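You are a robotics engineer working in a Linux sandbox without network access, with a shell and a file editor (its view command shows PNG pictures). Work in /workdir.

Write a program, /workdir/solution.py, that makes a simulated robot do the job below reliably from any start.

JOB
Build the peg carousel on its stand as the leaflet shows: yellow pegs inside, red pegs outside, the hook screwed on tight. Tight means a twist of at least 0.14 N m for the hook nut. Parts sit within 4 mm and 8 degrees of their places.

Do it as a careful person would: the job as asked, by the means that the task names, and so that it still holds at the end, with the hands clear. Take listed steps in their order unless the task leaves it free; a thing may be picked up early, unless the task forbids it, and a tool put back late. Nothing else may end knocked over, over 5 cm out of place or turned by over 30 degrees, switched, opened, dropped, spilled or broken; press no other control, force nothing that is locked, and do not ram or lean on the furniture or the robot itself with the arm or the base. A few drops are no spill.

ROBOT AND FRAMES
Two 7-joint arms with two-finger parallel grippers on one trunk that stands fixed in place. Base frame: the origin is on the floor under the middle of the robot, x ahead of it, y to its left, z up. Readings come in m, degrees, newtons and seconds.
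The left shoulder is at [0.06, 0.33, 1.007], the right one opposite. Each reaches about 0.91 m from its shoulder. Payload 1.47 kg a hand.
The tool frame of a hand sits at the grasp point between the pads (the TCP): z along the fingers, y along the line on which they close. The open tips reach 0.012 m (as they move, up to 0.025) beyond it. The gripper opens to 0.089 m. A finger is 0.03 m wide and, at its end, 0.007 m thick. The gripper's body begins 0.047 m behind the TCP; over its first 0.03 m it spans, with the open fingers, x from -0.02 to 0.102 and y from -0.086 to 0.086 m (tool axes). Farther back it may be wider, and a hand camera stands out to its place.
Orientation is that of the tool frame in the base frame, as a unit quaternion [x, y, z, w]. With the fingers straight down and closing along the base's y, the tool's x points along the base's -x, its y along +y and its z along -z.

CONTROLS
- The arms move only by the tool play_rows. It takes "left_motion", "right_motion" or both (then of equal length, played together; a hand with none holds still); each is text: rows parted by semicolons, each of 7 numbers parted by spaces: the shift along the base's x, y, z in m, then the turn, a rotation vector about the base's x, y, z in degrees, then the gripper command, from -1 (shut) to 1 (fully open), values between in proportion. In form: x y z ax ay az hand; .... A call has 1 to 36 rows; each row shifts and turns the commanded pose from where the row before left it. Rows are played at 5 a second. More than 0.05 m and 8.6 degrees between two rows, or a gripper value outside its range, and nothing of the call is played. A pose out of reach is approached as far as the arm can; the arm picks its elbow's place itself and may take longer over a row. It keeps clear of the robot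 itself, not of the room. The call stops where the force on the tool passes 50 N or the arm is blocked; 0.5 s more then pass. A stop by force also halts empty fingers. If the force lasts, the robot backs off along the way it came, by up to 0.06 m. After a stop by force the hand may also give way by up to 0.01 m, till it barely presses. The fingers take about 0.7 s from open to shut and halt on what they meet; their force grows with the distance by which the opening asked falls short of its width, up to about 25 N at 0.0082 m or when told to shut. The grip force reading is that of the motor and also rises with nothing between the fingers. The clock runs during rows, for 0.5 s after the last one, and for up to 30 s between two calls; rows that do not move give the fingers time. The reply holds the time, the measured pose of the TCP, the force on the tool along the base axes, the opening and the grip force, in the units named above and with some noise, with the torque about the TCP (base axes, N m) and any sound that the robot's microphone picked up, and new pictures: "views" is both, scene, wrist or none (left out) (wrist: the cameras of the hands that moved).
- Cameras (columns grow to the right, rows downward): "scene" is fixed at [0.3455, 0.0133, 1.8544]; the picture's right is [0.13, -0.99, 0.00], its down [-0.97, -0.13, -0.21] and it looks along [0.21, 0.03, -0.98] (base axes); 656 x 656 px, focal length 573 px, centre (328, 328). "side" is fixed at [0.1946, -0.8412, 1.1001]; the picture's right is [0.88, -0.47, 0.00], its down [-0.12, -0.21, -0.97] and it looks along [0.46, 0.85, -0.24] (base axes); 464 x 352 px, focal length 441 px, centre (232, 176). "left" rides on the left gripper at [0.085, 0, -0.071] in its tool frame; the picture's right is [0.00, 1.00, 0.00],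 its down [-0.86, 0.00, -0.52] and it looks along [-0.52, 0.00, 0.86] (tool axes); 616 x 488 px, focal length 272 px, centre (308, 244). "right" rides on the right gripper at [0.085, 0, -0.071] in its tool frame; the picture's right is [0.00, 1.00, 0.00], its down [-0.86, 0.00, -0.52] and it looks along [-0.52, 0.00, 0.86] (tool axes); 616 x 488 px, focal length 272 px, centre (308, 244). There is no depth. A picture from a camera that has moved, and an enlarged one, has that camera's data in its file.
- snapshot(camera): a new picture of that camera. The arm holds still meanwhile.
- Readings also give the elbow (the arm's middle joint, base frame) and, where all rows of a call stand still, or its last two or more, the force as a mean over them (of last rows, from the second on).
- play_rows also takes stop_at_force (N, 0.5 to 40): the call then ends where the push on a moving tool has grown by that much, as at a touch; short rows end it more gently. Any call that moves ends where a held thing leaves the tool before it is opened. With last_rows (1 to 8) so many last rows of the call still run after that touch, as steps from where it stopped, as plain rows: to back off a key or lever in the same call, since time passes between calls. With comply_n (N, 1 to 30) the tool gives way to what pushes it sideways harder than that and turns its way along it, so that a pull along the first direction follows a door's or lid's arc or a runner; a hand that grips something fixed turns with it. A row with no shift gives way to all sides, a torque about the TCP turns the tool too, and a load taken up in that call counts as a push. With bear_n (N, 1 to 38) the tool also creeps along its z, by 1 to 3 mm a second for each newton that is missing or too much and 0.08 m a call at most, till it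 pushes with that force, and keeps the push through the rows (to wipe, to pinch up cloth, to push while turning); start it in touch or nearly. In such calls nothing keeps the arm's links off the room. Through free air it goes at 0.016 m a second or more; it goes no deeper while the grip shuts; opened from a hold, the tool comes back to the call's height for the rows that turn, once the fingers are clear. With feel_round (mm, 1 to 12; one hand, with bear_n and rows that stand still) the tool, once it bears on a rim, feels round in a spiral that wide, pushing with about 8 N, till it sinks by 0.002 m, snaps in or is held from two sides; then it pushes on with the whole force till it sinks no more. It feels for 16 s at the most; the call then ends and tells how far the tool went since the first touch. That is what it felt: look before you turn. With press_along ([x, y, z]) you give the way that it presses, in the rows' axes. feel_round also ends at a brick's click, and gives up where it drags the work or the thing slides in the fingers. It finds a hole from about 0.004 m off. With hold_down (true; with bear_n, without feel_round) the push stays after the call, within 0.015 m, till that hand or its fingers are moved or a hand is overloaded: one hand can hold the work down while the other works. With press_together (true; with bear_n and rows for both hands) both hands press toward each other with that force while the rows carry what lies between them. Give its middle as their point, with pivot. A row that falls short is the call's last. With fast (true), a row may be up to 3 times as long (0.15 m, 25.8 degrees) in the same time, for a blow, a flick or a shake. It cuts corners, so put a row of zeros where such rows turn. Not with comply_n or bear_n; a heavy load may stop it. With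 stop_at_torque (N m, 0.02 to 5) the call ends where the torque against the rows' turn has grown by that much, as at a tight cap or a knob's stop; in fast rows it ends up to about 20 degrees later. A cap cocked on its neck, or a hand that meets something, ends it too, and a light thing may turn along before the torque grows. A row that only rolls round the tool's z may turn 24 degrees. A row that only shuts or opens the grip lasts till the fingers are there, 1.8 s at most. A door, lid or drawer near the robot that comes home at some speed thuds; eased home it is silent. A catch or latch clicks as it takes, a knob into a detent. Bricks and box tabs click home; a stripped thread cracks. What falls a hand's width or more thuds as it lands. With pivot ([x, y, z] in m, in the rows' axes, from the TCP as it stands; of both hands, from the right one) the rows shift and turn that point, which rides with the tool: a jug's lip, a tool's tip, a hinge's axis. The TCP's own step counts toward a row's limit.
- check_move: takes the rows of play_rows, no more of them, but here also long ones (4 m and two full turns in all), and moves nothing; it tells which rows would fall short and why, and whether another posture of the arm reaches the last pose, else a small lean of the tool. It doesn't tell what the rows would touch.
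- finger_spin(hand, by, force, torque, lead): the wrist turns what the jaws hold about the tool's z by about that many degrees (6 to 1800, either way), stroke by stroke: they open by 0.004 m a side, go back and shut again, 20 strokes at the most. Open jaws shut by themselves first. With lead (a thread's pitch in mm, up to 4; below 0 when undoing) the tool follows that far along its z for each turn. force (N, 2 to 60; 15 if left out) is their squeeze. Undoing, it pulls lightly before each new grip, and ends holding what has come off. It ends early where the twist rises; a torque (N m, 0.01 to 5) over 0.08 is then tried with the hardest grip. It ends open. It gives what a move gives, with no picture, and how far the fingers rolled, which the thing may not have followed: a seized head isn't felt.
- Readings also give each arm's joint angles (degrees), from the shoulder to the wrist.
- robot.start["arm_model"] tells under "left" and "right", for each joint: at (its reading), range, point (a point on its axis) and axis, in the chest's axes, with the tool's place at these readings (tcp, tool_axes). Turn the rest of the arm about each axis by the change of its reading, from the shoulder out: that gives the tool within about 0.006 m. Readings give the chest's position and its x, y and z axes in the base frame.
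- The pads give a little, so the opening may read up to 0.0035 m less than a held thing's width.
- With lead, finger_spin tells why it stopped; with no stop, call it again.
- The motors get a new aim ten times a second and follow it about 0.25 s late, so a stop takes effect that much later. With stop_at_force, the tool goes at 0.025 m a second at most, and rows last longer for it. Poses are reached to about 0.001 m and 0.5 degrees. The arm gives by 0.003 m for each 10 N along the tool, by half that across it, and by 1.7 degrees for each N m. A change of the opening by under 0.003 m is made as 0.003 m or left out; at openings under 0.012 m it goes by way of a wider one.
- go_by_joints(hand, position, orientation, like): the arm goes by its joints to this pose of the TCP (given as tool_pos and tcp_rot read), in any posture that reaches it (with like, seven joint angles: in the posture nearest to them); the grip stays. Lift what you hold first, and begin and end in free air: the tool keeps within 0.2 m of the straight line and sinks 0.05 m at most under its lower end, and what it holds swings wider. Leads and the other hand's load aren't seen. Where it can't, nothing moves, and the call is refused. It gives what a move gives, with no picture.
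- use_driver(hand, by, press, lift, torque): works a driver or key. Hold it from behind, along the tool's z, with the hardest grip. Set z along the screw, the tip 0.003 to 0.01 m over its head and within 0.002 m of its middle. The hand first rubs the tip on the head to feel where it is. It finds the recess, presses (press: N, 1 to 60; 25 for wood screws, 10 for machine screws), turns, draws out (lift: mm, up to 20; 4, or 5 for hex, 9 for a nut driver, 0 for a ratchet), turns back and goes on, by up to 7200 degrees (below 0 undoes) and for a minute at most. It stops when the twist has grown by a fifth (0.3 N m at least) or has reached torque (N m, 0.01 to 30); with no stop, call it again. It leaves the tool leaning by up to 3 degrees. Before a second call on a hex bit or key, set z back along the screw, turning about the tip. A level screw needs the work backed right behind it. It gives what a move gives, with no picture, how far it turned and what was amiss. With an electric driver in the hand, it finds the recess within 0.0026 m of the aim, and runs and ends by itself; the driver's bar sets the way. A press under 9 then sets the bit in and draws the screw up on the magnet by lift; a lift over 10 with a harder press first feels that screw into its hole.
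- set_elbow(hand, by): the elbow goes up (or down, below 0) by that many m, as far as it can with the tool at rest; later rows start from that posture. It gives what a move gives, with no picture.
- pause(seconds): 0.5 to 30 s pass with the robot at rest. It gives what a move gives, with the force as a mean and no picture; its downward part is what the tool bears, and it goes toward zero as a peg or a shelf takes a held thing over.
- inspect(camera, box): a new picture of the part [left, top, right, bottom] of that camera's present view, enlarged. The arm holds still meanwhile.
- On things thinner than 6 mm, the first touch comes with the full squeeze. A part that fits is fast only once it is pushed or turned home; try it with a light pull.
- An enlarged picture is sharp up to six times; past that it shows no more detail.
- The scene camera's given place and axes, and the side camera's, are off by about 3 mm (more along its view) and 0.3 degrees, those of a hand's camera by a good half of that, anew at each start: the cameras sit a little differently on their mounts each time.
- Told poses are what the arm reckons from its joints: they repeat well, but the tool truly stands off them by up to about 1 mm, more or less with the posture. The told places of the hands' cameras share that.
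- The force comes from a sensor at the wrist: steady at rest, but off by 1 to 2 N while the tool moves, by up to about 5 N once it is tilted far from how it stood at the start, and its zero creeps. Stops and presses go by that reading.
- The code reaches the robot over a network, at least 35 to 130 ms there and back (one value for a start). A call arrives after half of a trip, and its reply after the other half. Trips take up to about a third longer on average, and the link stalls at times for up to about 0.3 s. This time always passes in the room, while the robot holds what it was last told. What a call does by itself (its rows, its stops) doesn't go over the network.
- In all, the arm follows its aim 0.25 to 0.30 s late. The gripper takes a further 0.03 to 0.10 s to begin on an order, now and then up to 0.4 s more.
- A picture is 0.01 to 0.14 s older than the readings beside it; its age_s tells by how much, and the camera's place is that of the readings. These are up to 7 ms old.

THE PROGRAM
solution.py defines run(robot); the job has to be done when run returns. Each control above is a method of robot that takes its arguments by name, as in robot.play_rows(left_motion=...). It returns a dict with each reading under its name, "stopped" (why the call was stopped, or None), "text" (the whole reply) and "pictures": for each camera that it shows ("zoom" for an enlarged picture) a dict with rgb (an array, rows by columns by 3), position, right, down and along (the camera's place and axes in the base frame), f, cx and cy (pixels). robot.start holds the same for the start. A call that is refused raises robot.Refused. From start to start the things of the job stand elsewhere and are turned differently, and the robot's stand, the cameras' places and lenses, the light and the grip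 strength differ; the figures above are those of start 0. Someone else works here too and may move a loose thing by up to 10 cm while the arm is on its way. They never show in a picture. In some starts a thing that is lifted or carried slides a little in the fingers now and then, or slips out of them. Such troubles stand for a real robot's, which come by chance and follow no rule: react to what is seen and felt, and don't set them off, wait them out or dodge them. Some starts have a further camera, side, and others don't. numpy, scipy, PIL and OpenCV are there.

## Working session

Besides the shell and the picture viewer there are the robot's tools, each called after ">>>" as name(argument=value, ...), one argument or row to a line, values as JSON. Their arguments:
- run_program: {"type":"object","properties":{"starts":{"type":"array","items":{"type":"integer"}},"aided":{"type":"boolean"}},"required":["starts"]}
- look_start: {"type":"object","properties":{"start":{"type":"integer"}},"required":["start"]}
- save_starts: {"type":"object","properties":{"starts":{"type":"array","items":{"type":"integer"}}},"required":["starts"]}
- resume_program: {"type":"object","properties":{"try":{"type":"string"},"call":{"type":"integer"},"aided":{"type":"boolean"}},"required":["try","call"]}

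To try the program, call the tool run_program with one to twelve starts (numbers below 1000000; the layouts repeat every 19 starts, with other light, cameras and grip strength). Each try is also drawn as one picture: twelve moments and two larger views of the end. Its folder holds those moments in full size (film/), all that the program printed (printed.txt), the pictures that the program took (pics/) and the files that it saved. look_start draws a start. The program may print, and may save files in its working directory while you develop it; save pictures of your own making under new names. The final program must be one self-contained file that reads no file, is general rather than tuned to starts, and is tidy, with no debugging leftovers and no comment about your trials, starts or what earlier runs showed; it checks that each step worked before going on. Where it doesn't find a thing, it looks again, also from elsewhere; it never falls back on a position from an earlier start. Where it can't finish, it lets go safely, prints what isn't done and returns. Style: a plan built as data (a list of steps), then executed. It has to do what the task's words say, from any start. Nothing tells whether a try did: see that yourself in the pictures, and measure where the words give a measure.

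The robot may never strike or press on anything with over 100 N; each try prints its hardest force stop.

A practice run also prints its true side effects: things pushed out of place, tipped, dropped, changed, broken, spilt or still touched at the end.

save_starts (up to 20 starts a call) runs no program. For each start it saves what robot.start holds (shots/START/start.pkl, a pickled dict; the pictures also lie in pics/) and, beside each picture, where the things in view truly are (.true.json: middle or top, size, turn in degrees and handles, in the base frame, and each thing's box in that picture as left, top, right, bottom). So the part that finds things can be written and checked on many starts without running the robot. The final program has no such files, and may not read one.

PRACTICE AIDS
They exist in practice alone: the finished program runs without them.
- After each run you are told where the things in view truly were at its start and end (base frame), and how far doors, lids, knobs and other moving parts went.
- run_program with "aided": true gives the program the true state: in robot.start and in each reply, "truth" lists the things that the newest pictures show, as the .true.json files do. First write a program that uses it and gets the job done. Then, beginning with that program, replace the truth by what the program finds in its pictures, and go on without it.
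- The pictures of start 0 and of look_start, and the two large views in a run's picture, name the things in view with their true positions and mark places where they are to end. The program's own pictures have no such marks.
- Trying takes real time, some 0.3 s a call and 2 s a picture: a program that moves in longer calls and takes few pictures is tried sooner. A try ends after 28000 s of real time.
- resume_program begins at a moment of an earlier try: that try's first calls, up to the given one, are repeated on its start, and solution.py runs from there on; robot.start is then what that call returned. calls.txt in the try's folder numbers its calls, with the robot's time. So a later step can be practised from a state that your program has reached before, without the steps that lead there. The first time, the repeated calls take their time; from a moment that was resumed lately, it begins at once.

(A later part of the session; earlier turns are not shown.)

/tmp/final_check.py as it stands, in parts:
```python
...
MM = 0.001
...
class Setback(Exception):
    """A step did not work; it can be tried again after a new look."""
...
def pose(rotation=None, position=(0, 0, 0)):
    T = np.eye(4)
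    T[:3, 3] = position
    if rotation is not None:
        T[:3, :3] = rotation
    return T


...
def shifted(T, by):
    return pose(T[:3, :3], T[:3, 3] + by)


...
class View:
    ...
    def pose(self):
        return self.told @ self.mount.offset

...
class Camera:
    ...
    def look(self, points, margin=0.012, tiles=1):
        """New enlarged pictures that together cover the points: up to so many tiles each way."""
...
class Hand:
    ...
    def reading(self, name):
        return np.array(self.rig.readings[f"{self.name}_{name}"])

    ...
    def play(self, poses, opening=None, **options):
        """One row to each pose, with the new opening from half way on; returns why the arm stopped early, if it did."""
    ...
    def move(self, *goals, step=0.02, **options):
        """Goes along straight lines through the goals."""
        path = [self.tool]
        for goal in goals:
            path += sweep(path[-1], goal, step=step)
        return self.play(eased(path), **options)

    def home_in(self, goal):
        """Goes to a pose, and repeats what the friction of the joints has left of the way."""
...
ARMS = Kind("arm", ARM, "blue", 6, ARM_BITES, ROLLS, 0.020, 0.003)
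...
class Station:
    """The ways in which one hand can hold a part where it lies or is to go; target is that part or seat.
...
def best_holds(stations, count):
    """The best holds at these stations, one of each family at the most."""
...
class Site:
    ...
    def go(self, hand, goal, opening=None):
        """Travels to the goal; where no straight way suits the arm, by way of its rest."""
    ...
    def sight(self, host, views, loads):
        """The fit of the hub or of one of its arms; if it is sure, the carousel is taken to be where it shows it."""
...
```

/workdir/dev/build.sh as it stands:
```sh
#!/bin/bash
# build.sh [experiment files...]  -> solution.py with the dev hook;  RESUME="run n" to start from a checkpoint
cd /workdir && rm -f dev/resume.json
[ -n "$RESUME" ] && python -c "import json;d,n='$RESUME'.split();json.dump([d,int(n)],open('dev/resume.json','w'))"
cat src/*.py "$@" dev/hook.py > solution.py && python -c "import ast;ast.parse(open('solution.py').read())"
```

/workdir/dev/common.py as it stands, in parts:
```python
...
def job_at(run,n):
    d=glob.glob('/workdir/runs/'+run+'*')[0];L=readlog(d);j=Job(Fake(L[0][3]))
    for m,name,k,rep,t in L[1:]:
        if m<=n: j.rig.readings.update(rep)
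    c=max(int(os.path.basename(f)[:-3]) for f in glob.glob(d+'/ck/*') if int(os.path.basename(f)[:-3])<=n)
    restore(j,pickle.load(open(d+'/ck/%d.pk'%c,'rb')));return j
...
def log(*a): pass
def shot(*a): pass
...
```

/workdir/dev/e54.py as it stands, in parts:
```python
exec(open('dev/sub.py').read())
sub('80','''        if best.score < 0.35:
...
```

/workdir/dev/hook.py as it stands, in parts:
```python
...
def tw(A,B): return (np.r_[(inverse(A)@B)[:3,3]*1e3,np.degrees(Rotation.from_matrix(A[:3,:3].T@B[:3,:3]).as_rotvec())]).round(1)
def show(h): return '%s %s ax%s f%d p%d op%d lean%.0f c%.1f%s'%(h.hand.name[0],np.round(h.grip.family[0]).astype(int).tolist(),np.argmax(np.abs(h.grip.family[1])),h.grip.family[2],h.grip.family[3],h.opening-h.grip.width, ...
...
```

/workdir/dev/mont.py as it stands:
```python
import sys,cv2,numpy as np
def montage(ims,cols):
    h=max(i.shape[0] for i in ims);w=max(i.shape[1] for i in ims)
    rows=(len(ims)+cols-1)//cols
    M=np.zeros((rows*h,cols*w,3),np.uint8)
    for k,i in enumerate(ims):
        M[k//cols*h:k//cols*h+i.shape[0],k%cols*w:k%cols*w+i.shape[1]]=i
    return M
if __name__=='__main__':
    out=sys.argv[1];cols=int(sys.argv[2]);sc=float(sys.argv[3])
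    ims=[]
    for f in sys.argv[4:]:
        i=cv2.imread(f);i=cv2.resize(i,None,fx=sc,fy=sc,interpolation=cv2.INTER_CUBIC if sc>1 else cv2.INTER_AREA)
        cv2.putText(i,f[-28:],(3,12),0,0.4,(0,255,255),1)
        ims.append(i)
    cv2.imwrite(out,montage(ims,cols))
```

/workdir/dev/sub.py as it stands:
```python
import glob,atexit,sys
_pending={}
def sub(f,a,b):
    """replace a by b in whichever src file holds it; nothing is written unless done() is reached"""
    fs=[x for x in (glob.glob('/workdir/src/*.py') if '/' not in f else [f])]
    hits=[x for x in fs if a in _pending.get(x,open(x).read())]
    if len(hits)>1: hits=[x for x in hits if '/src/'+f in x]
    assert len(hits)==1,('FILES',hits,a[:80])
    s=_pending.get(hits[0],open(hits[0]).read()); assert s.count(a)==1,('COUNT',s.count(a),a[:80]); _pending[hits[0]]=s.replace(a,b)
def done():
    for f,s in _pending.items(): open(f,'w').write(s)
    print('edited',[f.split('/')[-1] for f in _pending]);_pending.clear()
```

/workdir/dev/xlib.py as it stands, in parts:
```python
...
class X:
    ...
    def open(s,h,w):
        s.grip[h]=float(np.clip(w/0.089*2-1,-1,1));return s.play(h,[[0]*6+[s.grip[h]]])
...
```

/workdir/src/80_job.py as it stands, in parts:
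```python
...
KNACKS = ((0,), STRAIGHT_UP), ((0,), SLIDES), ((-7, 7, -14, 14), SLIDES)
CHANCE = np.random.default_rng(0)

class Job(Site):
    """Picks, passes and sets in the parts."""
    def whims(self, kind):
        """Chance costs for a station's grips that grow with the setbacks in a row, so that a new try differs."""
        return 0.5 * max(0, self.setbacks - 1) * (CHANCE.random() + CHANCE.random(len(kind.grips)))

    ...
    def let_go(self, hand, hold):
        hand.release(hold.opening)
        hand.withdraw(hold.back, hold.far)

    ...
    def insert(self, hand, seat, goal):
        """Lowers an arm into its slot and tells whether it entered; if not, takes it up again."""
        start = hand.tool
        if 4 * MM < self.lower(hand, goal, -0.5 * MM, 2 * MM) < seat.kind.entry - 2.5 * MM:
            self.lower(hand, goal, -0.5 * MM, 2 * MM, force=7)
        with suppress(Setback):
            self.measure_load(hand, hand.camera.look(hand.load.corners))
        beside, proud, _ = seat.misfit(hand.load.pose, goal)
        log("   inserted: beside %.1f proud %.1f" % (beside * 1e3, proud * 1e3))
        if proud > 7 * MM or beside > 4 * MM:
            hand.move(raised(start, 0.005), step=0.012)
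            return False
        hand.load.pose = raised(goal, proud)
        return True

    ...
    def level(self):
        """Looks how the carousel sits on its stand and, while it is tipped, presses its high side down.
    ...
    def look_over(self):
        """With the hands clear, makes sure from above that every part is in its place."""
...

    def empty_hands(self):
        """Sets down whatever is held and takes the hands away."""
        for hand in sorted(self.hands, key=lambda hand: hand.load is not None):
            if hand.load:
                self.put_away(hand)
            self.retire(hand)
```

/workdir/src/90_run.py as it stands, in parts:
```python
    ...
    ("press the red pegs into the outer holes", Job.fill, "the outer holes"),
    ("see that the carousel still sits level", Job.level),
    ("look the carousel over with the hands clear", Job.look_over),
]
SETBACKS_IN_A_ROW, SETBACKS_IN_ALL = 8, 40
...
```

```bash
cd /workdir && cp -r src bak/src_047 && cat > dev/e55.py <<'EOF'
exec(open('dev/sub.py').read())
sub('80','''    def empty_hands(self):''','''    def strays(self):
        """How far the play of its arm has taken each outer peg to the left of its place, as last seen."""
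        centre = np.mean([seat.part.pose[:3, 3] for seat in self.arm_seats], axis=0)
        lefts = {hole: (hole.part.pose[:3, 3] - centre) @ hole.host.pose[:3, 1] for hole in self.groups["the outer holes"]}
        log("   strays", np.round(1e3 * (np.array(list(lefts.values())) - np.mean(list(lefts.values()))), 1), np.mean(list(lefts.values())))
        return {hole: left - np.mean(list(lefts.values())) for hole, left in lefts.items()}

    def swing_back(self, hole, stray):
        """Takes the arm of an outer hole loosely by its end and moves that back by the stray."""
        arm, clutter = hole.host.part, self.clutter(hole.host.part, hole.part)
        grips = [grip for grip in ARMS.grips if grip.family[:2] == ((100, 0, 6), Y)]
        for hold in best_holds([Station(hand, arm, arm.pose, clutter, self.whims(ARMS).mean(), grips) for hand in self.hands], 1):
            hand = hold.hand
            log("   swing back", show(hold))
            self.go(hand, shifted(hold.tool, hold.back * hold.far), hold.opening * MM)
            seen = self.sight(arm, hand.camera.look(arm.outline, 0.008), [])
            shot("swing")
            if seen.sure:
                tool = shifted(hold.tool, ((seen.pose - hold.station.pose) @ hole.offset)[:3, 3])
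                hand.move(shifted(tool, hold.back * 0.04), tool, step=0.008)
                hand.home_in(tool)
                hand.play([], (hold.grip.width + 1) * MM)
                log("   closed", hand.reading("opening"), hand.reading("contact_force"), tw(tool, hand.tool))
                hand.home_in(shifted(tool, -stray * arm.pose[:3, 1]))
                log("   moved", hand.reading("opening"), hand.reading("contact_force"), tw(tool, hand.tool))
                self.let_go(hand, hold)

    def finish(self):
        """Looks the carousel over and straightens the arms that have an outer peg near the limit of its place."""
        for limit in STRAYS:
            self.level()
            self.look_over()
            hole, stray = max(self.strays().items(), key=lambda item: abs(item[1]))
            if abs(stray) < limit:
                return
            self.swing_back(hole, stray)
        raise Setback("an arm does not stay straight")

    def empty_hands(self):''')
sub('80','''CHANCE = np.random''','''STRAYS = np.array([2.5, 2.5, 2.5, 3, 3.5, 4]) * MM
CHANCE = np.random''')
sub('90','''    ("see that the carousel still sits level", Job.level),
    ("look the carousel over with the hands clear", Job.look_over),
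''','''    ("look the carousel over and straighten its arms", Job.finish),
''')
done()
EOF
python dev/e55.py && echo 'STRAYS = np.array([1, 1, 1, 1, 2.5, 4]) * MM' > dev/x15.py && RESUME="047_start148 670" dev/build.sh dev/x15.py && cat > dev/t37.py <<'EOF'
exec(open('/workdir/dev/common.py').read())
for run in sorted(glob.glob('/workdir/runs/04[67]*')):
    run=os.path.basename(run);j=job_at(run,10**6)
    centre=np.mean([seat.part.pose[:3,3] for seat in j.arm_seats],axis=0);log=lambda *a:0
    out=[]
    for hole in j.groups["the outer holes"]:
        arm, clutter = hole.host.part, j.clutter(hole.host.part, hole.part)
        grips = [grip for grip in ARMS.grips if grip.family[:2] == ((100, 0, 6), Y)]
        h=best_holds([Station(hand, arm, arm.pose, clutter, 0, grips) for hand in j.hands], 1)
        out.append('%s op%d p%d c%.1f'%(h[0].hand.name[0],h[0].opening,h[0].grip.family[3],h[0].cost) if h else None)
    print(run,(np.array(list(j.strays().values()))*1e3).round(1),out,flush=True)
EOF
python dev/t37.py
```

```text
edited ['80_job.py', '90_run.py']
046_start133 [ 0.8  2.6  1.  -0.6 -2.3 -1.5] ['l op33 p30 c2.0', 'l op33 p0 c0.8', 'r op33 p0 c0.8', 'l op33 p0 c0.8', 'r op33 p0 c0.8', 'r op32 p30 c2.2']
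046_start134 [-0.1  1.8  0.7  0.4 -0.6 -2.1] ['l op32 p30 c1.5', 'l op33 p0 c0.8', 'r op33 p0 c0.8', 'l op33 p0 c0.8', 'r op33 p0 c0.8', 'l op33 p30 c2.1']
046_start135 [ 0.4 -0.7 -1.2  1.3 -0.4  0.6] ['r op33 p15 c1.5', 'l op33 p15 c0.9', 'r op33 p0 c0.8', 'l op33 p15 c1.0', 'r op33 p0 c0.8', 'r op33 p15 c1.0']
046_start136 [-0.3  0.7  1.4  0.9 -0.6 -2.1] ['l op33 p0 c0.8', 'l op33 p0 c0.8', 'r op33 p0 c0.8', 'l op33 p0 c0.8', 'l op33 p0 c0.8', 'r op33 p0 c0.9']
046_start137 [-1.1 -0.2  0.4 -0.1 -1.3  2.4] ['l op33 p30 c1.5', 'l op33 p0 c0.8', 'r op33 p0 c0.8', 'l op33 p0 c0.8', 'r op33 p0 c0.8', 'l op33 p30 c2.1']
046_start138 [-1.4  0.6  0.9  1.1 -1.1 -0.1] ['l op33 p30 c1.5', 'l op33 p0 c0.8', 'r op33 p0 c0.8', 'l op33 p0 c0.8', 'r op33 p0 c0.8', 'l op33 p30 c2.1']
046_start139 [-1.2  0.7  0.5  1.  -0.4 -0.6] ['r op33 p15 c0.9', 'l op33 p0 c0.8', 'r op33 p0 c0.8', 'l op33 p0 c0.8', 'r op33 p0 c0.8', 'r op33 p15 c0.9']
046_start140 [-1.3 -0.   2.2  0.4  0.8 -2. ] ['l op33 p15 c0.9', 'l op33 p0 c0.8', 'r op33 p0 c0.8', 'l op33 p0 c0.8', 'l op33 p0 c0.8', 'l op33 p15 c0.9']
047_start141 [-0.7  0.   3.1 -1.5 -0.1 -0.8] ['l op33 p15 c1.1', 'l op33 p0 c0.8', 'r op33 p0 c0.8', 'l op33 p0 c0.8', 'r op33 p0 c0.8', 'r op33 p15 c0.9']
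047_start142 [ 0.3  1.7  0.   0.5 -1.4 -1.2] ['l op33 p15 c1.1', 'l op33 p0 c0.8', 'r op33 p0 c0.8', 'l op33 p0 c0.8', 'r op33 p0 c0.8', 'r op33 p15 c0.9']
047_start143 [ 1.8 -0.   0.4 -0.9 -0.8 -0.5] ['l op33 p15 c1.1', 'l op33 p0 c0.8', 'r op33 p0 c0.8', 'l op33 p0 c0.8', 'r op33 p0 c0.8', 'r op33 p15 c0.9']
047_start144 [ 0.3 -0.6 -1.2 -0.1  1.2  0.3] ['l op33 p0 c0.8', 'l op33 p0 c0.8', 'r op33 p0 c0.8', 'l op33 p0 c0.8', 'l op33 p0 c0.8', 'r op33 p0 c0.9']
047_start145 [ 0.5  0.6  1.3 -1.2 -0.6 -0.5] ['l op33 p0 c0.8', 'l op33 p0 c0.8', 'r op33 p0 c0.8', 'l op33 p0 c0.8', 'l op33 p0 c0.8', 'l op33 p15 c0.9']
047_start146 [-0.  -1.  -0.   2.1 -1.2  0.2] ['r op33 p30 c2.2', 'l op33 p0 c0.8', 'r op33 p0 c0.8', 'l op33 p0 c0.8', 'r op33 p0 c0.8', 'r op33 p15 c1.5']
047_start147 [ 1.1  1.2  0.6 -1.  -1.  -0.8] ['l op32 p30 c1.5', 'l op33 p0 c0.8', 'r op33 p0 c0.8', 'l op33 p0 c0.8', 'r op33 p0 c0.8', 'l op33 p30 c2.1']
047_start148 [-3.1  1.1  2.   0.4 -0.7  0.4] ['l op33 p15 c0.9', 'l op33 p0 c0.8', 'r op33 p0 c0.8', 'l op33 p0 c0.8', 'r op33 p0 c0.8', 'r op33 p0 c0.8']
```

```bash
cd /workdir && cat > dev/e56.py <<'EOF'
exec(open('dev/sub.py').read())
sub('80','self.whims(ARMS).mean(), grips)','0, grips)')
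sub('80','''            self.swing_back(hole, stray)
''','''            with suppress(Setback):
                self.swing_back(hole, stray)
''')
done()
EOF
python dev/e56.py && RESUME="047_start148 670" dev/build.sh dev/x15.py && echo built
```

```text
edited ['80_job.py']
built
```

>>> resume_program(
  try="047_start148",
  call=670,
)

```text
start 148: the program ran to its end; ended at 1523 s after 61 calls; force stops 0; side effects: none; picture: runs/048_start148/film.png
truly, at the start (base frame, m): carousel arm middle [0.62, 0.377, 0.752], turned 25.0 degrees; hanging peg middle [0.441, -0.384, 0.779], turned 0.0 degrees; hanging peg middle [0.409, -0.419, 0.779], turned 23.0 degrees; carousel arm middle [0.449, 0.226, 0.756], turned -136.0 degrees; hanging peg middle [0.458, -0.066, 0.779], turned 61.0 degrees; hanging peg middle [0.619, -0.343, 0.779], turned -95.0 degrees; carousel arm middle [0.669, 0.244, 0.756], turned -151.0 degrees; hanging peg middle [0.598, -0.464, 0.779], turned 105.0 degrees; hanging peg middle [0.677, -0.243, 0.779], turned 12.0 degrees; carousel arm middle [0.475, 0.362, 0.752], turned 105.0 degrees; hanging peg middle [0.417, -0.31, 0.779], turned -137.0 degrees; hanging peg middle [0.505, -0.436, 0.779], turned -31.0 degrees; carousel arm middle [0.575, 0.164, 0.768], turned 0.0 degrees; hanging peg middle [0.646, -0.077, 0.779], turned 179.0 degrees; hanging peg middle [0.632, -0.303, 0.779], turned -24.0 degrees; carousel arm middle [0.504, 0.046, 0.756], turned -112.0 degrees
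truly, at the end (base frame, m): carousel arm middle [0.513, -0.093, 0.815], turned -153.0 degrees; hanging peg middle [0.516, -0.019, 0.811], turned 142.0 degrees; hanging peg middle [0.572, -0.182, 0.811], turned -94.0 degrees; carousel arm middle [0.517, -0.02, 0.815], turned 148.0 degrees; hanging peg middle [0.648, -0.026, 0.811], turned -153.0 degrees; hanging peg middle [0.471, -0.115, 0.811], turned 27.0 degrees; carousel arm middle [0.647, -0.027, 0.815], turned 27.0 degrees; hanging peg middle [0.584, 0.016, 0.811], turned 88.0 degrees; hanging peg middle [0.586, 0.062, 0.811], turned -92.0 degrees; carousel arm middle [0.642, -0.101, 0.815], turned -33.0 degrees; hanging peg middle [0.644, -0.102, 0.811], turned 148.0 degrees; hanging peg middle [0.682, -0.127, 0.811], turned 146.0 degrees; carousel arm middle [0.584, 0.014, 0.815], turned 87.0 degrees; hanging peg middle [0.512, -0.094, 0.811], turned -154.0 degrees; hanging peg middle [0.69, -0.005, 0.811], turned 28.0 degrees; carousel arm middle [0.575, -0.134, 0.815], turned -94.0 degrees
The carousel is built.
real 156 s, cpu 20 s, calls 732
```

```bash
cd /workdir && grep -v "refit\|CK" runs/048_start148/diag.txt | cut -c1-170
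```

```text
[671 1356] level
[673 1364]    star [0.57, 0.53, 0.6, 0.59, 0.57, 0.51, 0.55, 0.56, 0.54] 548 [ 0.4  1.5  0.7 -0.1 -1.2  0. ]
[673 1364] bench [ 0.5804 -0.0597  0.8177] [30.1  0.   0. ] [-0.02   -0.0002 -0.069 ]
[673 1364] tighten
[673 1364] level
[675 1367]    star [0.57, 0.57, 0.56, 0.57, 0.57, 0.52, 0.56, 0.57, 0.55] 558 [ 0.4  0.6  0.1 -0.4 -1.2 -0.2]
[675 1367] level
[677 1370]    star [0.58, 0.59, 0.59, 0.59, 0.58, 0.55, 0.58, 0.57, 0.56] 541 [ 0.6  1.1  0.9 -0.2 -1.2  0.1]
[677 1370] look_over
[679 1379]    strays [-3.2  1.1  2.   0.4 -0.7  0.3] -0.0012554830001644747
[679 1379]    swing back l [100, 0, 6] ax1 f-1 p15 op14 lean15 c0.9
[681 1387]    host [0.93] 186 [ 0.1  0.4  0.5 -0.1  0.3 -0.1]
[684 1392]    closed 0.02 [-0.1 -0.2 -0.1] [ 0.4  0.3  0.1  0.  -0.4 -0.1]
[685 1393]    moved 0.02 [ 0.  -0.3 -0.1] [-0.1 -3.3 -0.1 -0.2  0.1  0.3]
[687 1396] level
[689 1403]    star [0.69, 0.67, 0.7, 0.69, 0.69, 0.68, 0.69, 0.69, 0.68] 532 [ 0.5  1.6  0.7  0.1 -1.   0.4]
[689 1403] look_over
[692 1416]    strays [-0.1  0.5  1.4 -0.2 -1.3 -0.3] -0.0010773104615459138
[692 1416]    swing back r [100, 0, 6] ax1 f-1 p0 op14 lean0 c0.8
[694 1422]    host [0.8] 157 [-0.2  1.3  0.6 -0.4  0.3 -0.1]
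[697 1426]    closed 0.02 [ 0.3 -0.6 -0.1] [-0.4  0.5 -0.8 -0.2 -0.1 -0.3]
[698 1427]    moved 0.02 [ 0.6 -0.1 -0.6] [ 0.1  1.5 -0.2  0.1  0.2  0.2]
[700 1431] level
[703 1443]    star [0.68, 0.65, 0.68, 0.68, 0.68, 0.68, 0.68, 0.68, 0.68] 541 [ 0.5  1.7  0.5  0.  -0.9  0.1]
[703 1443] look_over
[705 1451]    strays [-0.   0.4  1.3 -0.2 -1.3 -0.2] -0.0010037483294934044
[705 1451]    swing back r [100, 0, 6] ax1 f-1 p0 op14 lean0 c0.8
[707 1457]    host [0.83] 156 [-0.2  1.3  0.5 -0.4  0.1 -0.1]
[711 1463]    closed 0.02 [ 0.4 -0.2 -0.4] [-0.2 -0.7 -0.7 -0.1  0.5 -0.1]
[712 1464]    moved 0.02 [ 0.5 -0.4 -0.5] [-0.2  1.1  0.4 -0.1 -0.3 -0.1]
[714 1467] level
[717 1479]    star [0.7, 0.68, 0.68, 0.69, 0.7, 0.69, 0.69, 0.69, 0.7] 545 [ 0.3  1.8  0.7  0.1 -0.9  0.1]
[717 1479] look_over
[719 1487]    strays [-0.1  0.4  1.3 -0.2 -1.2 -0.2] -0.0009589124840208227
[719 1487]    swing back r [100, 0, 6] ax1 f-1 p0 op14 lean0 c0.8
[721 1493]    host [0.86] 155 [ 0.1  1.3  0.5 -0.4  0.1 -0.1]
[724 1498]    closed 0.02 [ 0.2 -0.2 -0.2] [ 0.1 -0.4 -0.4  0.2 -0.2 -0.1]
[725 1499]    moved 0.02 [ 0.6 -0.3 -0.3] [ 0.4  1.5  0.1 -0.2  0.2 -0.3]
[727 1502] level
[730 1514]    star [0.68, 0.69, 0.69, 0.71, 0.7, 0.69, 0.69, 0.7, 0.69] 535 [ 0.6  1.7  0.8  0.1 -0.9  0.1]
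[730 1514] look_over
[732 1523]    strays [-0.1  0.3  1.4 -0.2 -1.2 -0.2] -0.0009502748332690768
```

```bash
cd /workdir && cat > dev/e57.py <<'EOF'
exec(open('dev/sub.py').read())
sub('80','(hold.grip.width + 1) * MM','(hold.grip.width + 0.3) * MM')
done()
EOF
python dev/e57.py && echo 'STRAYS = np.array([0.5, 2.0, 2.5, 3, 3.5, 4]) * MM' > dev/x15.py && dev/build.sh dev/x15.py && ls dev/resume.json; tail -c 300 solution.py; grep -c "0.5, 2.0, 2.5" solution.py
```

```text
edited ['80_job.py']
n),'rb'));init=Job.__init__
        def again(s,r): init(s,r);restore(s,c)
        Job.__init__=again
    REC=_Rec(robot,start,n)
    try: _run(REC)
    except Exception: log(_tb.format_exc());raise
    finally: print('real %.0f s, cpu %.0f s, calls %d'%(_tm.time()-REC.t0,_tm.process_time(),REC.n))
1ls: cannot access 'dev/resume.json': No such file or directory
```

>>> run_program(
  starts=[149,150,151,152,153,154,155,156],
)

```text
start 149: the program ran to its end; ended at 2457 s after 1523 calls; force stops 0; side effects: none; picture: runs/049_start149/film.png
truly, at the start (base frame, m): carousel arm middle [0.637, 0.365, 0.769], turned 155.0 degrees; hanging peg middle [0.659, -0.379, 0.779], turned 106.0 degrees; hanging peg middle [0.654, -0.433, 0.779], turned -105.0 degrees; carousel arm middle [0.469, 0.198, 0.756], turned 77.0 degrees; hanging peg middle [0.595, -0.156, 0.779], turned -3.0 degrees; hanging peg middle [0.387, -0.353, 0.77], turned -19.0 degrees; carousel arm middle [0.507, 0.35, 0.769], turned 33.0 degrees; hanging peg middle [0.44, -0.324, 0.779], turned -75.0 degrees; hanging peg middle [0.51, -0.106, 0.779], turned -174.0 degrees; carousel arm middle [0.745, 0.254, 0.754], turned 130.0 degrees; hanging peg middle [0.679, -0.23,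 0.779], turned -148.0 degrees; hanging peg middle [0.602, -0.448, 0.779], turned 157.0 degrees; carousel arm middle [0.575, 0.214, 0.768], turned 0.0 degrees; hanging peg middle [0.674, -0.152, 0.779], turned 68.0 degrees; hanging peg middle [0.605, -0.415, 0.779], turned -173.0 degrees; carousel arm middle [0.542, 0.076, 0.756], turned -22.0 degrees
truly, at the end (base frame, m): carousel arm middle [0.585, 0.064, 0.815], turned 86.0 degrees; hanging peg middle [0.574, -0.086, 0.811], turned -96.0 degrees; hanging peg middle [0.477, 0.055, 0.811], turned -31.0 degrees; carousel arm middle [0.648, 0.02, 0.815], turned 23.0 degrees; hanging peg middle [0.516, 0.031, 0.811], turned -35.0 degrees; hanging peg middle [0.692, 0.039, 0.811], turned 27.0 degrees; carousel arm middle [0.574, -0.084, 0.815], turned -95.0 degrees; hanging peg middle [0.511, -0.044, 0.811], turned 28.0 degrees; hanging peg middle [0.569, -0.132, 0.811], turned 90.0 degrees; carousel arm middle [0.513, -0.043, 0.815], turned -154.0 degrees; hanging peg middle [0.643, -0.054, 0.811], turned 145.0 degrees; hanging peg middle [1.04, -0.032, 0.008], turned -132.0 degrees; carousel arm middle [0.641, -0.053, 0.815], turned -34.0 degrees; hanging peg middle [0.585, 0.066, 0.811], turned 82.0 degrees; hanging peg middle [0.47, -0.064, 0.811], turned -151.0 degrees; carousel arm middle [0.517, 0.03, 0.815], turned 148.0 degrees
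Setback: the arm slipped out of the fingers.
Setback: the fingers have no room at the red peg.
Setback: the red peg is not where it was.
Setback: not all the parts are in sight.
Setback: no red peg is within reach.
Setback: no red peg is within reach.
Setback: no red peg is within reach.
Setback: no red peg is within reach.
Setback: no red peg is within reach.
Setback: no red peg is within reach.
Not done: press the red pegs into the outer holes; look the carousel over and straighten its arms.
real 3569 s, cpu 316 s, calls 1524

start 150: the program ran to its end; ended at 1428 s after 791 calls; force stops 0; side effects: none; picture: runs/049_start150/film.png
truly, at the start (base frame, m): carousel arm middle [0.515, 0.3, 0.756], turned 119.0 degrees; hanging peg middle [0.523, -0.397, 0.779], turned 148.0 degrees; hanging peg middle [0.456, -0.276, 0.779], turned 173.0 degrees; carousel arm middle [0.68, 0.471, 0.751], turned -60.0 degrees; hanging peg middle [0.462, 0.091, 0.779], turned 148.0 degrees; hanging peg middle [0.561, -0.264, 0.779], turned 141.0 degrees; carousel arm middle [0.541, 0.403, 0.779], turned -26.0 degrees; hanging peg middle [0.459, -0.239, 0.779], turned -85.0 degrees; hanging peg middle [0.679, -0.122, 0.779], turned 33.0 degrees; carousel arm middle [0.675, 0.337, 0.771], turned 45.0 degrees; hanging peg middle [0.598, -0.357, 0.779], turned -137.0 degrees; hanging peg middle [0.686, -0.362, 0.779], turned 139.0 degrees; carousel arm middle [0.625, 0.264, 0.768], turned 0.0 degrees; hanging peg middle [0.453, -0.013, 0.779], turned 91.0 degrees; hanging peg middle [0.735, -0.197, 0.779], turned 56.0 degrees; carousel arm middle [0.638, 0.181, 0.756], turned 179.0 degrees
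truly, at the end (base frame, m): carousel arm middle [0.568, 0.081, 0.815], turned 147.0 degrees; hanging peg middle [0.562, 0.006, 0.811], turned -153.0 degrees; hanging peg middle [0.732, -0.027, 0.811], turned 145.0 degrees; carousel arm middle [0.692, -0.001, 0.815], turned -33.0 degrees; hanging peg middle [0.625, -0.036, 0.811], turned 86.0 degrees; hanging peg middle [0.74, 0.095, 0.811], turned -155.0 degrees; carousel arm middle [0.635, 0.114, 0.815], turned 87.0 degrees; hanging peg middle [0.694, -0.001, 0.811], turned -32.0 degrees; hanging peg middle [0.52, -0.014, 0.811], turned 22.0 degrees; carousel arm middle [0.563, 0.007, 0.815], turned -154.0 degrees; hanging peg middle [0.566, 0.082, 0.811], turned -30.0 degrees; hanging peg middle [0.528, 0.107, 0.811], turned -34.0 degrees; carousel arm middle [0.625, -0.034, 0.815], turned -94.0 degrees; hanging peg middle [0.698, 0.074, 0.811], turned 27.0 degrees; hanging peg middle [0.622, -0.082, 0.811], turned 88.0 degrees; carousel arm middle [0.697, 0.073, 0.815], turned 27.0 degrees
Setback: the arm slipped out of the fingers.
Setback: the yellow peg is not where it was.
The carousel is built.
real 2578 s, cpu 187 s, calls 792

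start 151: the program ran to its end; ended at 1487 s after 748 calls; force stops 0; side effects: none; picture: runs/049_start151/film.png
truly, at the start (base frame, m): carousel arm middle [0.563, 0.375, 0.771], turned 178.0 degrees; hanging peg middle [0.428, -0.35, 0.779], turned -104.0 degrees; hanging peg middle [0.632, -0.41, 0.779], turned -41.0 degrees; carousel arm middle [0.451, 0.359, 0.756], turned -116.0 degrees; hanging peg middle [0.418, -0.168, 0.779], turned -157.0 degrees; hanging peg middle [0.638, -0.232, 0.779], turned -157.0 degrees; carousel arm middle [0.575, 0.302, 0.768], turned 0.0 degrees; hanging peg middle [0.679, -0.378, 0.779], turned 161.0 degrees; hanging peg middle [0.455, 0.015, 0.779], turned 154.0 degrees; carousel arm middle [0.575, 0.258, 0.768], turned 0.0 degrees; hanging peg middle [0.541, -0.429, 0.779], turned -106.0 degrees; hanging peg middle [0.435, -0.298, 0.779], turned 22.0 degrees; carousel arm middle [0.575, 0.214, 0.768], turned 0.0 degrees; hanging peg middle [0.676, -0.086, 0.779], turned 99.0 degrees; hanging peg middle [0.495, -0.221, 0.779], turned 178.0 degrees; carousel arm middle [0.575, 0.17, 0.768], turned 0.0 degrees
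truly, at the end (base frame, m): carousel arm middle [0.519, 0.032, 0.815], turned 146.0 degrees; hanging peg middle [0.585, 0.066, 0.811], turned 85.0 degrees; hanging peg middle [0.69, 0.044, 0.811], turned 27.0 degrees; carousel arm middle [0.647, 0.023, 0.815], turned 26.0 degrees; hanging peg middle [0.512, -0.043, 0.811], turned -156.0 degrees; hanging peg middle [0.588, 0.113, 0.811], turned -93.0 degrees; carousel arm middle [0.642, -0.051, 0.815], turned -34.0 degrees; hanging peg middle [0.644, -0.052, 0.811], turned 145.0 degrees; hanging peg middle [0.479, 0.059, 0.811], turned 148.0 degrees; carousel arm middle [0.513, -0.043, 0.815], turned -154.0 degrees; hanging peg middle [0.649, 0.024, 0.811], turned 28.0 degrees; hanging peg middle [0.682, -0.078, 0.811], turned 146.0 degrees; carousel arm middle [0.585, 0.064, 0.815], turned 87.0 degrees; hanging peg middle [0.575, -0.086, 0.811], turned 90.0 degrees; hanging peg middle [0.572, -0.132, 0.811], turned 86.0 degrees; carousel arm middle [0.575, -0.084, 0.815], turned -94.0 degrees
Setback: the fingers have no room at the arm.
Setback: the hook slipped out of the fingers.
The carousel is built.
real 2601 s, cpu 237 s, calls 749

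start 152: the program ran to its end; ended at 1319 s after 679 calls; force stops 0; side effects: none; picture: runs/049_start152/film.png
truly, at the start (base frame, m): carousel arm middle [0.788, 0.212, 0.756], turned 65.0 degrees; hanging peg middle [0.485, -0.372, 0.77], turned -31.0 degrees; hanging peg middle [0.663, -0.309, 0.779], turned 42.0 degrees; carousel arm middle [0.531, 0.239, 0.754], turned 161.0 degrees; hanging peg middle [0.718, -0.161, 0.779], turned -52.0 degrees; hanging peg middle [0.737, -0.261, 0.779], turned 159.0 degrees; carousel arm middle [0.712, 0.311, 0.771], turned 6.0 degrees; hanging peg middle [0.62, -0.43, 0.779], turned -54.0 degrees; hanging peg middle [0.523, -0.034, 0.779], turned 48.0 degrees; carousel arm middle [0.675, 0.258, 0.768], turned 0.0 degrees; hanging peg middle [0.58, -0.419, 0.779], turned -84.0 degrees; hanging peg middle [0.542, -0.294, 0.779], turned 74.0 degrees; carousel arm middle [0.612, 0.422, 0.756], turned 172.0 degrees; hanging peg middle [0.732, -0.113, 0.779], turned 92.0 degrees; hanging peg middle [0.744, -0.329, 0.779], turned -150.0 degrees; carousel arm middle [0.626, 0.107, 0.756], turned 12.0 degrees
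truly, at the end (base frame, m): carousel arm middle [0.742, -0.051, 0.815], turned -34.0 degrees; hanging peg middle [0.684, 0.067, 0.811], turned -93.0 degrees; hanging peg middle [0.687, 0.113, 0.811], turned 89.0 degrees; carousel arm middle [0.675, -0.084, 0.815], turned -94.0 degrees; hanging peg middle [0.612, -0.044, 0.811], turned 27.0 degrees; hanging peg middle [0.57, -0.064, 0.811], turned -154.0 degrees; carousel arm middle [0.618, 0.032, 0.815], turned 146.0 degrees; hanging peg middle [0.675, -0.086, 0.811], turned -92.0 degrees; hanging peg middle [0.671, -0.132, 0.811], turned -94.0 degrees; carousel arm middle [0.613, -0.043, 0.815], turned -154.0 degrees; hanging peg middle [0.617, 0.033, 0.811], turned 147.0 degrees; hanging peg middle [0.782, -0.077, 0.811], turned -34.0 degrees; carousel arm middle [0.684, 0.065, 0.815], turned 87.0 degrees; hanging peg middle [0.743, -0.052, 0.811], turned -35.0 degrees; hanging peg middle [0.579, 0.059, 0.811], turned 145.0 degrees; carousel arm middle [0.747, 0.023, 0.815], turned 26.0 degrees
Setback: the arm seems to have another side up.
The carousel is built.
real 2311 s, cpu 147 s, calls 680

start 153: the program ran to its end; ended at 1375 s after 719 calls; force stops 0; side effects: none; picture: runs/049_start153/film.png
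truly, at the start (base frame, m): carousel arm middle [0.675, 0.44, 0.768], turned 0.0 degrees; hanging peg middle [0.583, -0.371, 0.779], turned -134.0 degrees; hanging peg middle [0.782, -0.229, 0.779], turned 164.0 degrees; carousel arm middle [0.671, 0.376, 0.771], turned -179.0 degrees; hanging peg middle [0.61, -0.052, 0.779], turned 27.0 degrees; hanging peg middle [0.552, -0.273, 0.779], turned -123.0 degrees; carousel arm middle [0.781, 0.34, 0.756], turned 92.0 degrees; hanging peg middle [0.752, -0.36, 0.779], turned -136.0 degrees; hanging peg middle [0.706, -0.101, 0.779], turned -55.0 degrees; carousel arm middle [0.557, 0.321, 0.756], turned -68.0 degrees; hanging peg middle [0.681, -0.367, 0.779], turned -100.0 degrees; hanging peg middle [0.759, -0.317, 0.779], turned -49.0 degrees; carousel arm middle [0.694, 0.3, 0.771], turned -163.0 degrees; hanging peg middle [0.779, 0.032, 0.779], turned 127.0 degrees; hanging peg middle [0.722, -0.296, 0.779], turned 179.0 degrees; carousel arm middle [0.627, 0.145, 0.756], turned -90.0 degrees
truly, at the end (base frame, m): carousel arm middle [0.685, 0.115, 0.815], turned 86.0 degrees; hanging peg middle [0.675, -0.036, 0.811], turned 85.0 degrees; hanging peg middle [0.783, -0.026, 0.811], turned 143.0 degrees; carousel arm middle [0.613, 0.008, 0.815], turned -154.0 degrees; hanging peg middle [0.685, 0.117, 0.811], turned -93.0 degrees; hanging peg middle [0.789, 0.095, 0.811], turned -159.0 degrees; carousel arm middle [0.742, 0.0, 0.815], turned -33.0 degrees; hanging peg middle [0.748, 0.075, 0.811], turned -151.0 degrees; hanging peg middle [0.672, -0.082, 0.811], turned 85.0 degrees; carousel arm middle [0.746, 0.074, 0.815], turned 27.0 degrees; hanging peg middle [0.612, 0.007, 0.811], turned 27.0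 degrees; hanging peg middle [0.578, 0.108, 0.811], turned -33.0 degrees; carousel arm middle [0.676, -0.034, 0.815], turned -94.0 degrees; hanging peg middle [0.744, -0.001, 0.811], turned -36.0 degrees; hanging peg middle [0.57, -0.013, 0.811], turned -154.0 degrees; carousel arm middle [0.618, 0.082, 0.815], turned 147.0 degrees
The carousel is built.
real 2582 s, cpu 158 s, calls 720

start 154: the program ran to its end; ended at 1591 s after 807 calls; force stops 0; side effects: none; picture: runs/049_start154/film.png
truly, at the start (base frame, m): carousel arm middle [0.739, 0.283, 0.769], turned -154.0 degrees; hanging peg middle [0.745, -0.347, 0.779], turned 26.0 degrees; hanging peg middle [0.506, -0.444, 0.779], turned -111.0 degrees; carousel arm middle [0.564, 0.112, 0.756], turned -101.0 degrees; hanging peg middle [0.52, -0.192, 0.779], turned -72.0 degrees; hanging peg middle [0.631, -0.493, 0.779], turned 27.0 degrees; carousel arm middle [0.675, 0.202, 0.768], turned 0.0 degrees; hanging peg middle [0.659, -0.373, 0.779], turned 104.0 degrees; hanging peg middle [0.552, -0.155, 0.779], turned -132.0 degrees; carousel arm middle [0.675, 0.158, 0.768], turned 0.0 degrees; hanging peg middle [0.587, -0.506, 0.779], turned -92.0 degrees; hanging peg middle [0.507, -0.318, 0.779], turned -57.0 degrees; carousel arm middle [0.587, 0.31, 0.751], turned -103.0 degrees; hanging peg middle [0.548, -0.049, 0.779], turned 67.0 degrees; hanging peg middle [0.519, -0.349, 0.757], turned 176.0 degrees; carousel arm middle [0.659, 0.012, 0.758], turned 145.0 degrees
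truly, at the end (base frame, m): carousel arm middle [0.618, -0.069, 0.815], turned 147.0 degrees; hanging peg middle [0.616, -0.068, 0.811], turned 146.0 degrees; hanging peg middle [0.789, -0.055, 0.811], turned -151.0 degrees; carousel arm middle [0.746, -0.077, 0.815], turned 26.0 degrees; hanging peg middle [0.685, -0.034, 0.811], turned 84.0 degrees; hanging peg middle [0.578, -0.042, 0.811], turned 147.0 degrees; carousel arm middle [0.613, -0.144, 0.815], turned -153.0 degrees; hanging peg middle [0.612, -0.144, 0.811], turned -154.0 degrees; hanging peg middle [0.571, -0.165, 0.811], turned 26.0 degrees; carousel arm middle [0.742, -0.151, 0.815], turned -34.0 degrees; hanging peg middle [0.748, -0.076, 0.811], turned -148.0 degrees; hanging peg middle [0.782, -0.178, 0.811], turned 147.0 degrees; carousel arm middle [0.675, -0.184, 0.815], turned -94.0 degrees; hanging peg middle [0.743, -0.152, 0.811], turned 142.0 degrees; hanging peg middle [0.672, -0.232, 0.811], turned 85.0 degrees; carousel arm middle [0.684, -0.036, 0.815], turned 86.0 degrees
Setback: the yellow peg slipped out of the fingers.
Setback: the arm slipped out of the fingers.
The carousel is built.
real 2739 s, cpu 198 s, calls 808

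start 155: the program ran to its end; ended at 1399 s after 744 calls; force stops 0; side effects: none; picture: runs/049_start155/film.png
truly, at the start (base frame, m): carousel arm middle [0.679, 0.394, 0.756], turned 99.0 degrees; hanging peg middle [0.468, -0.37, 0.779], turned -113.0 degrees; hanging peg middle [0.563, -0.256, 0.779], turned -177.0 degrees; carousel arm middle [0.571, 0.445, 0.751], turned -85.0 degrees; hanging peg middle [0.458, 0.016, 0.779], turned 37.0 degrees; hanging peg middle [0.636, -0.304, 0.779], turned -155.0 degrees; carousel arm middle [0.465, 0.455, 0.756], turned -176.0 degrees; hanging peg middle [0.509, -0.394, 0.779], turned 155.0 degrees; hanging peg middle [0.63, -0.038, 0.779], turned 180.0 degrees; carousel arm middle [0.634, 0.287, 0.756], turned -92.0 degrees; hanging peg middle [0.409, -0.364, 0.779], turned -5.0 degrees; hanging peg middle [0.548, -0.365, 0.779], turned 19.0 degrees; carousel arm middle [0.449, 0.299, 0.756], turned 52.0 degrees; hanging peg middle [0.54, -0.048, 0.779], turned 96.0 degrees; hanging peg middle [0.627, -0.24, 0.779], turned -118.0 degrees; carousel arm middle [0.584, 0.14, 0.756], turned 3.0 degrees
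truly, at the end (base frame, m): carousel arm middle [0.517, 0.08, 0.815], turned 148.0 degrees; hanging peg middle [0.648, 0.075, 0.811], turned 24.0 degrees; hanging peg middle [0.472, -0.017, 0.811], turned -149.0 degrees; carousel arm middle [0.646, 0.074, 0.815], turned 27.0 degrees; hanging peg middle [0.577, -0.036, 0.811], turned -92.0 degrees; hanging peg middle [0.477, 0.106, 0.811], turned -35.0 degrees; carousel arm middle [0.583, 0.115, 0.815], turned 88.0 degrees; hanging peg middle [0.513, 0.005, 0.811], turned -155.0 degrees; hanging peg middle [0.575, -0.082, 0.811], turned -92.0 degrees; carousel arm middle [0.577, -0.034, 0.815], turned -92.0 degrees; hanging peg middle [0.644, 0.0, 0.811], turned 148.0 degrees; hanging peg middle [0.684, -0.024, 0.811], turned 148.0 degrees; carousel arm middle [0.643, 0.001, 0.815], turned -32.0 degrees; hanging peg middle [0.516, 0.081, 0.811], turned 148.0 degrees; hanging peg middle [0.585, 0.163, 0.811], turned -89.0 degrees; carousel arm middle [0.514, 0.006, 0.815], turned -152.0 degrees
Setback: the hook is not where it was.
Setback: the fingers were stopped short of the yellow peg.
Setback: the fingers were stopped short of the yellow peg.
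The carousel is built.
real 2555 s, cpu 189 s, calls 745

start 156: the program ran to its end; ended at 1629 s after 876 calls; force stops 0; side effects: none; picture: runs/049_start156/film.png
truly, at the start (base frame, m): carousel arm middle [0.547, 0.351, 0.756], turned -85.0 degrees; hanging peg middle [0.742, -0.281, 0.779], turned -111.0 degrees; hanging peg middle [0.606, -0.211, 0.779], turned -74.0 degrees; carousel arm middle [0.717, 0.463, 0.752], turned 87.0 degrees; hanging peg middle [0.51, 0.091, 0.779], turned 146.0 degrees; hanging peg middle [0.52, -0.342, 0.779], turned 171.0 degrees; carousel arm middle [0.777, 0.293, 0.756], turned 95.0 degrees; hanging peg middle [0.592, -0.386, 0.779], turned 179.0 degrees; hanging peg middle [0.782, -0.059, 0.779], turned 3.0 degrees; carousel arm middle [0.675, 0.308, 0.768], turned 0.0 degrees; hanging peg middle [0.594, -0.332, 0.779], turned -170.0 degrees; hanging peg middle [0.505, -0.194, 0.779], turned -105.0 degrees; carousel arm middle [0.675, 0.264, 0.768], turned 0.0 degrees; hanging peg middle [0.712, 0.112, 0.779], turned 169.0 degrees; hanging peg middle [0.736, -0.218, 0.779], turned -106.0 degrees; carousel arm middle [0.619, 0.164, 0.756], turned -7.0 degrees
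truly, at the end (base frame, m): carousel arm middle [0.747, 0.073, 0.814], turned 26.0 degrees; hanging peg middle [0.612, 0.006, 0.811], turned -148.0 degrees; hanging peg middle [0.79, 0.094, 0.811], turned 22.0 degrees; carousel arm middle [0.742, -0.002, 0.814], turned -34.0 degrees; hanging peg middle [0.685, 0.117, 0.811], turned -92.0 degrees; hanging peg middle [0.671, -0.082, 0.81], turned 82.0 degrees; carousel arm middle [0.618, 0.081, 0.814], turned 147.0 degrees; hanging peg middle [0.616, 0.082, 0.811], turned -34.0 degrees; hanging peg middle [0.688, 0.162, 0.811], turned 85.0 degrees; carousel arm middle [0.614, 0.006, 0.814], turned -153.0 degrees; hanging peg middle [0.675, -0.036, 0.811], turned 86.0 degrees; hanging peg middle [0.781, -0.029, 0.81], turned -31.0 degrees; carousel arm middle [0.685, 0.114, 0.814], turned 86.0 degrees; hanging peg middle [0.743, -0.003, 0.811], turned 146.0 degrees; hanging peg middle [0.578, 0.108, 0.811], turned 147.0 degrees; carousel arm middle [0.675, -0.034, 0.814], turned -94.0 degrees
The carousel is built.
real 2752 s, cpu 205 s, calls 877
```

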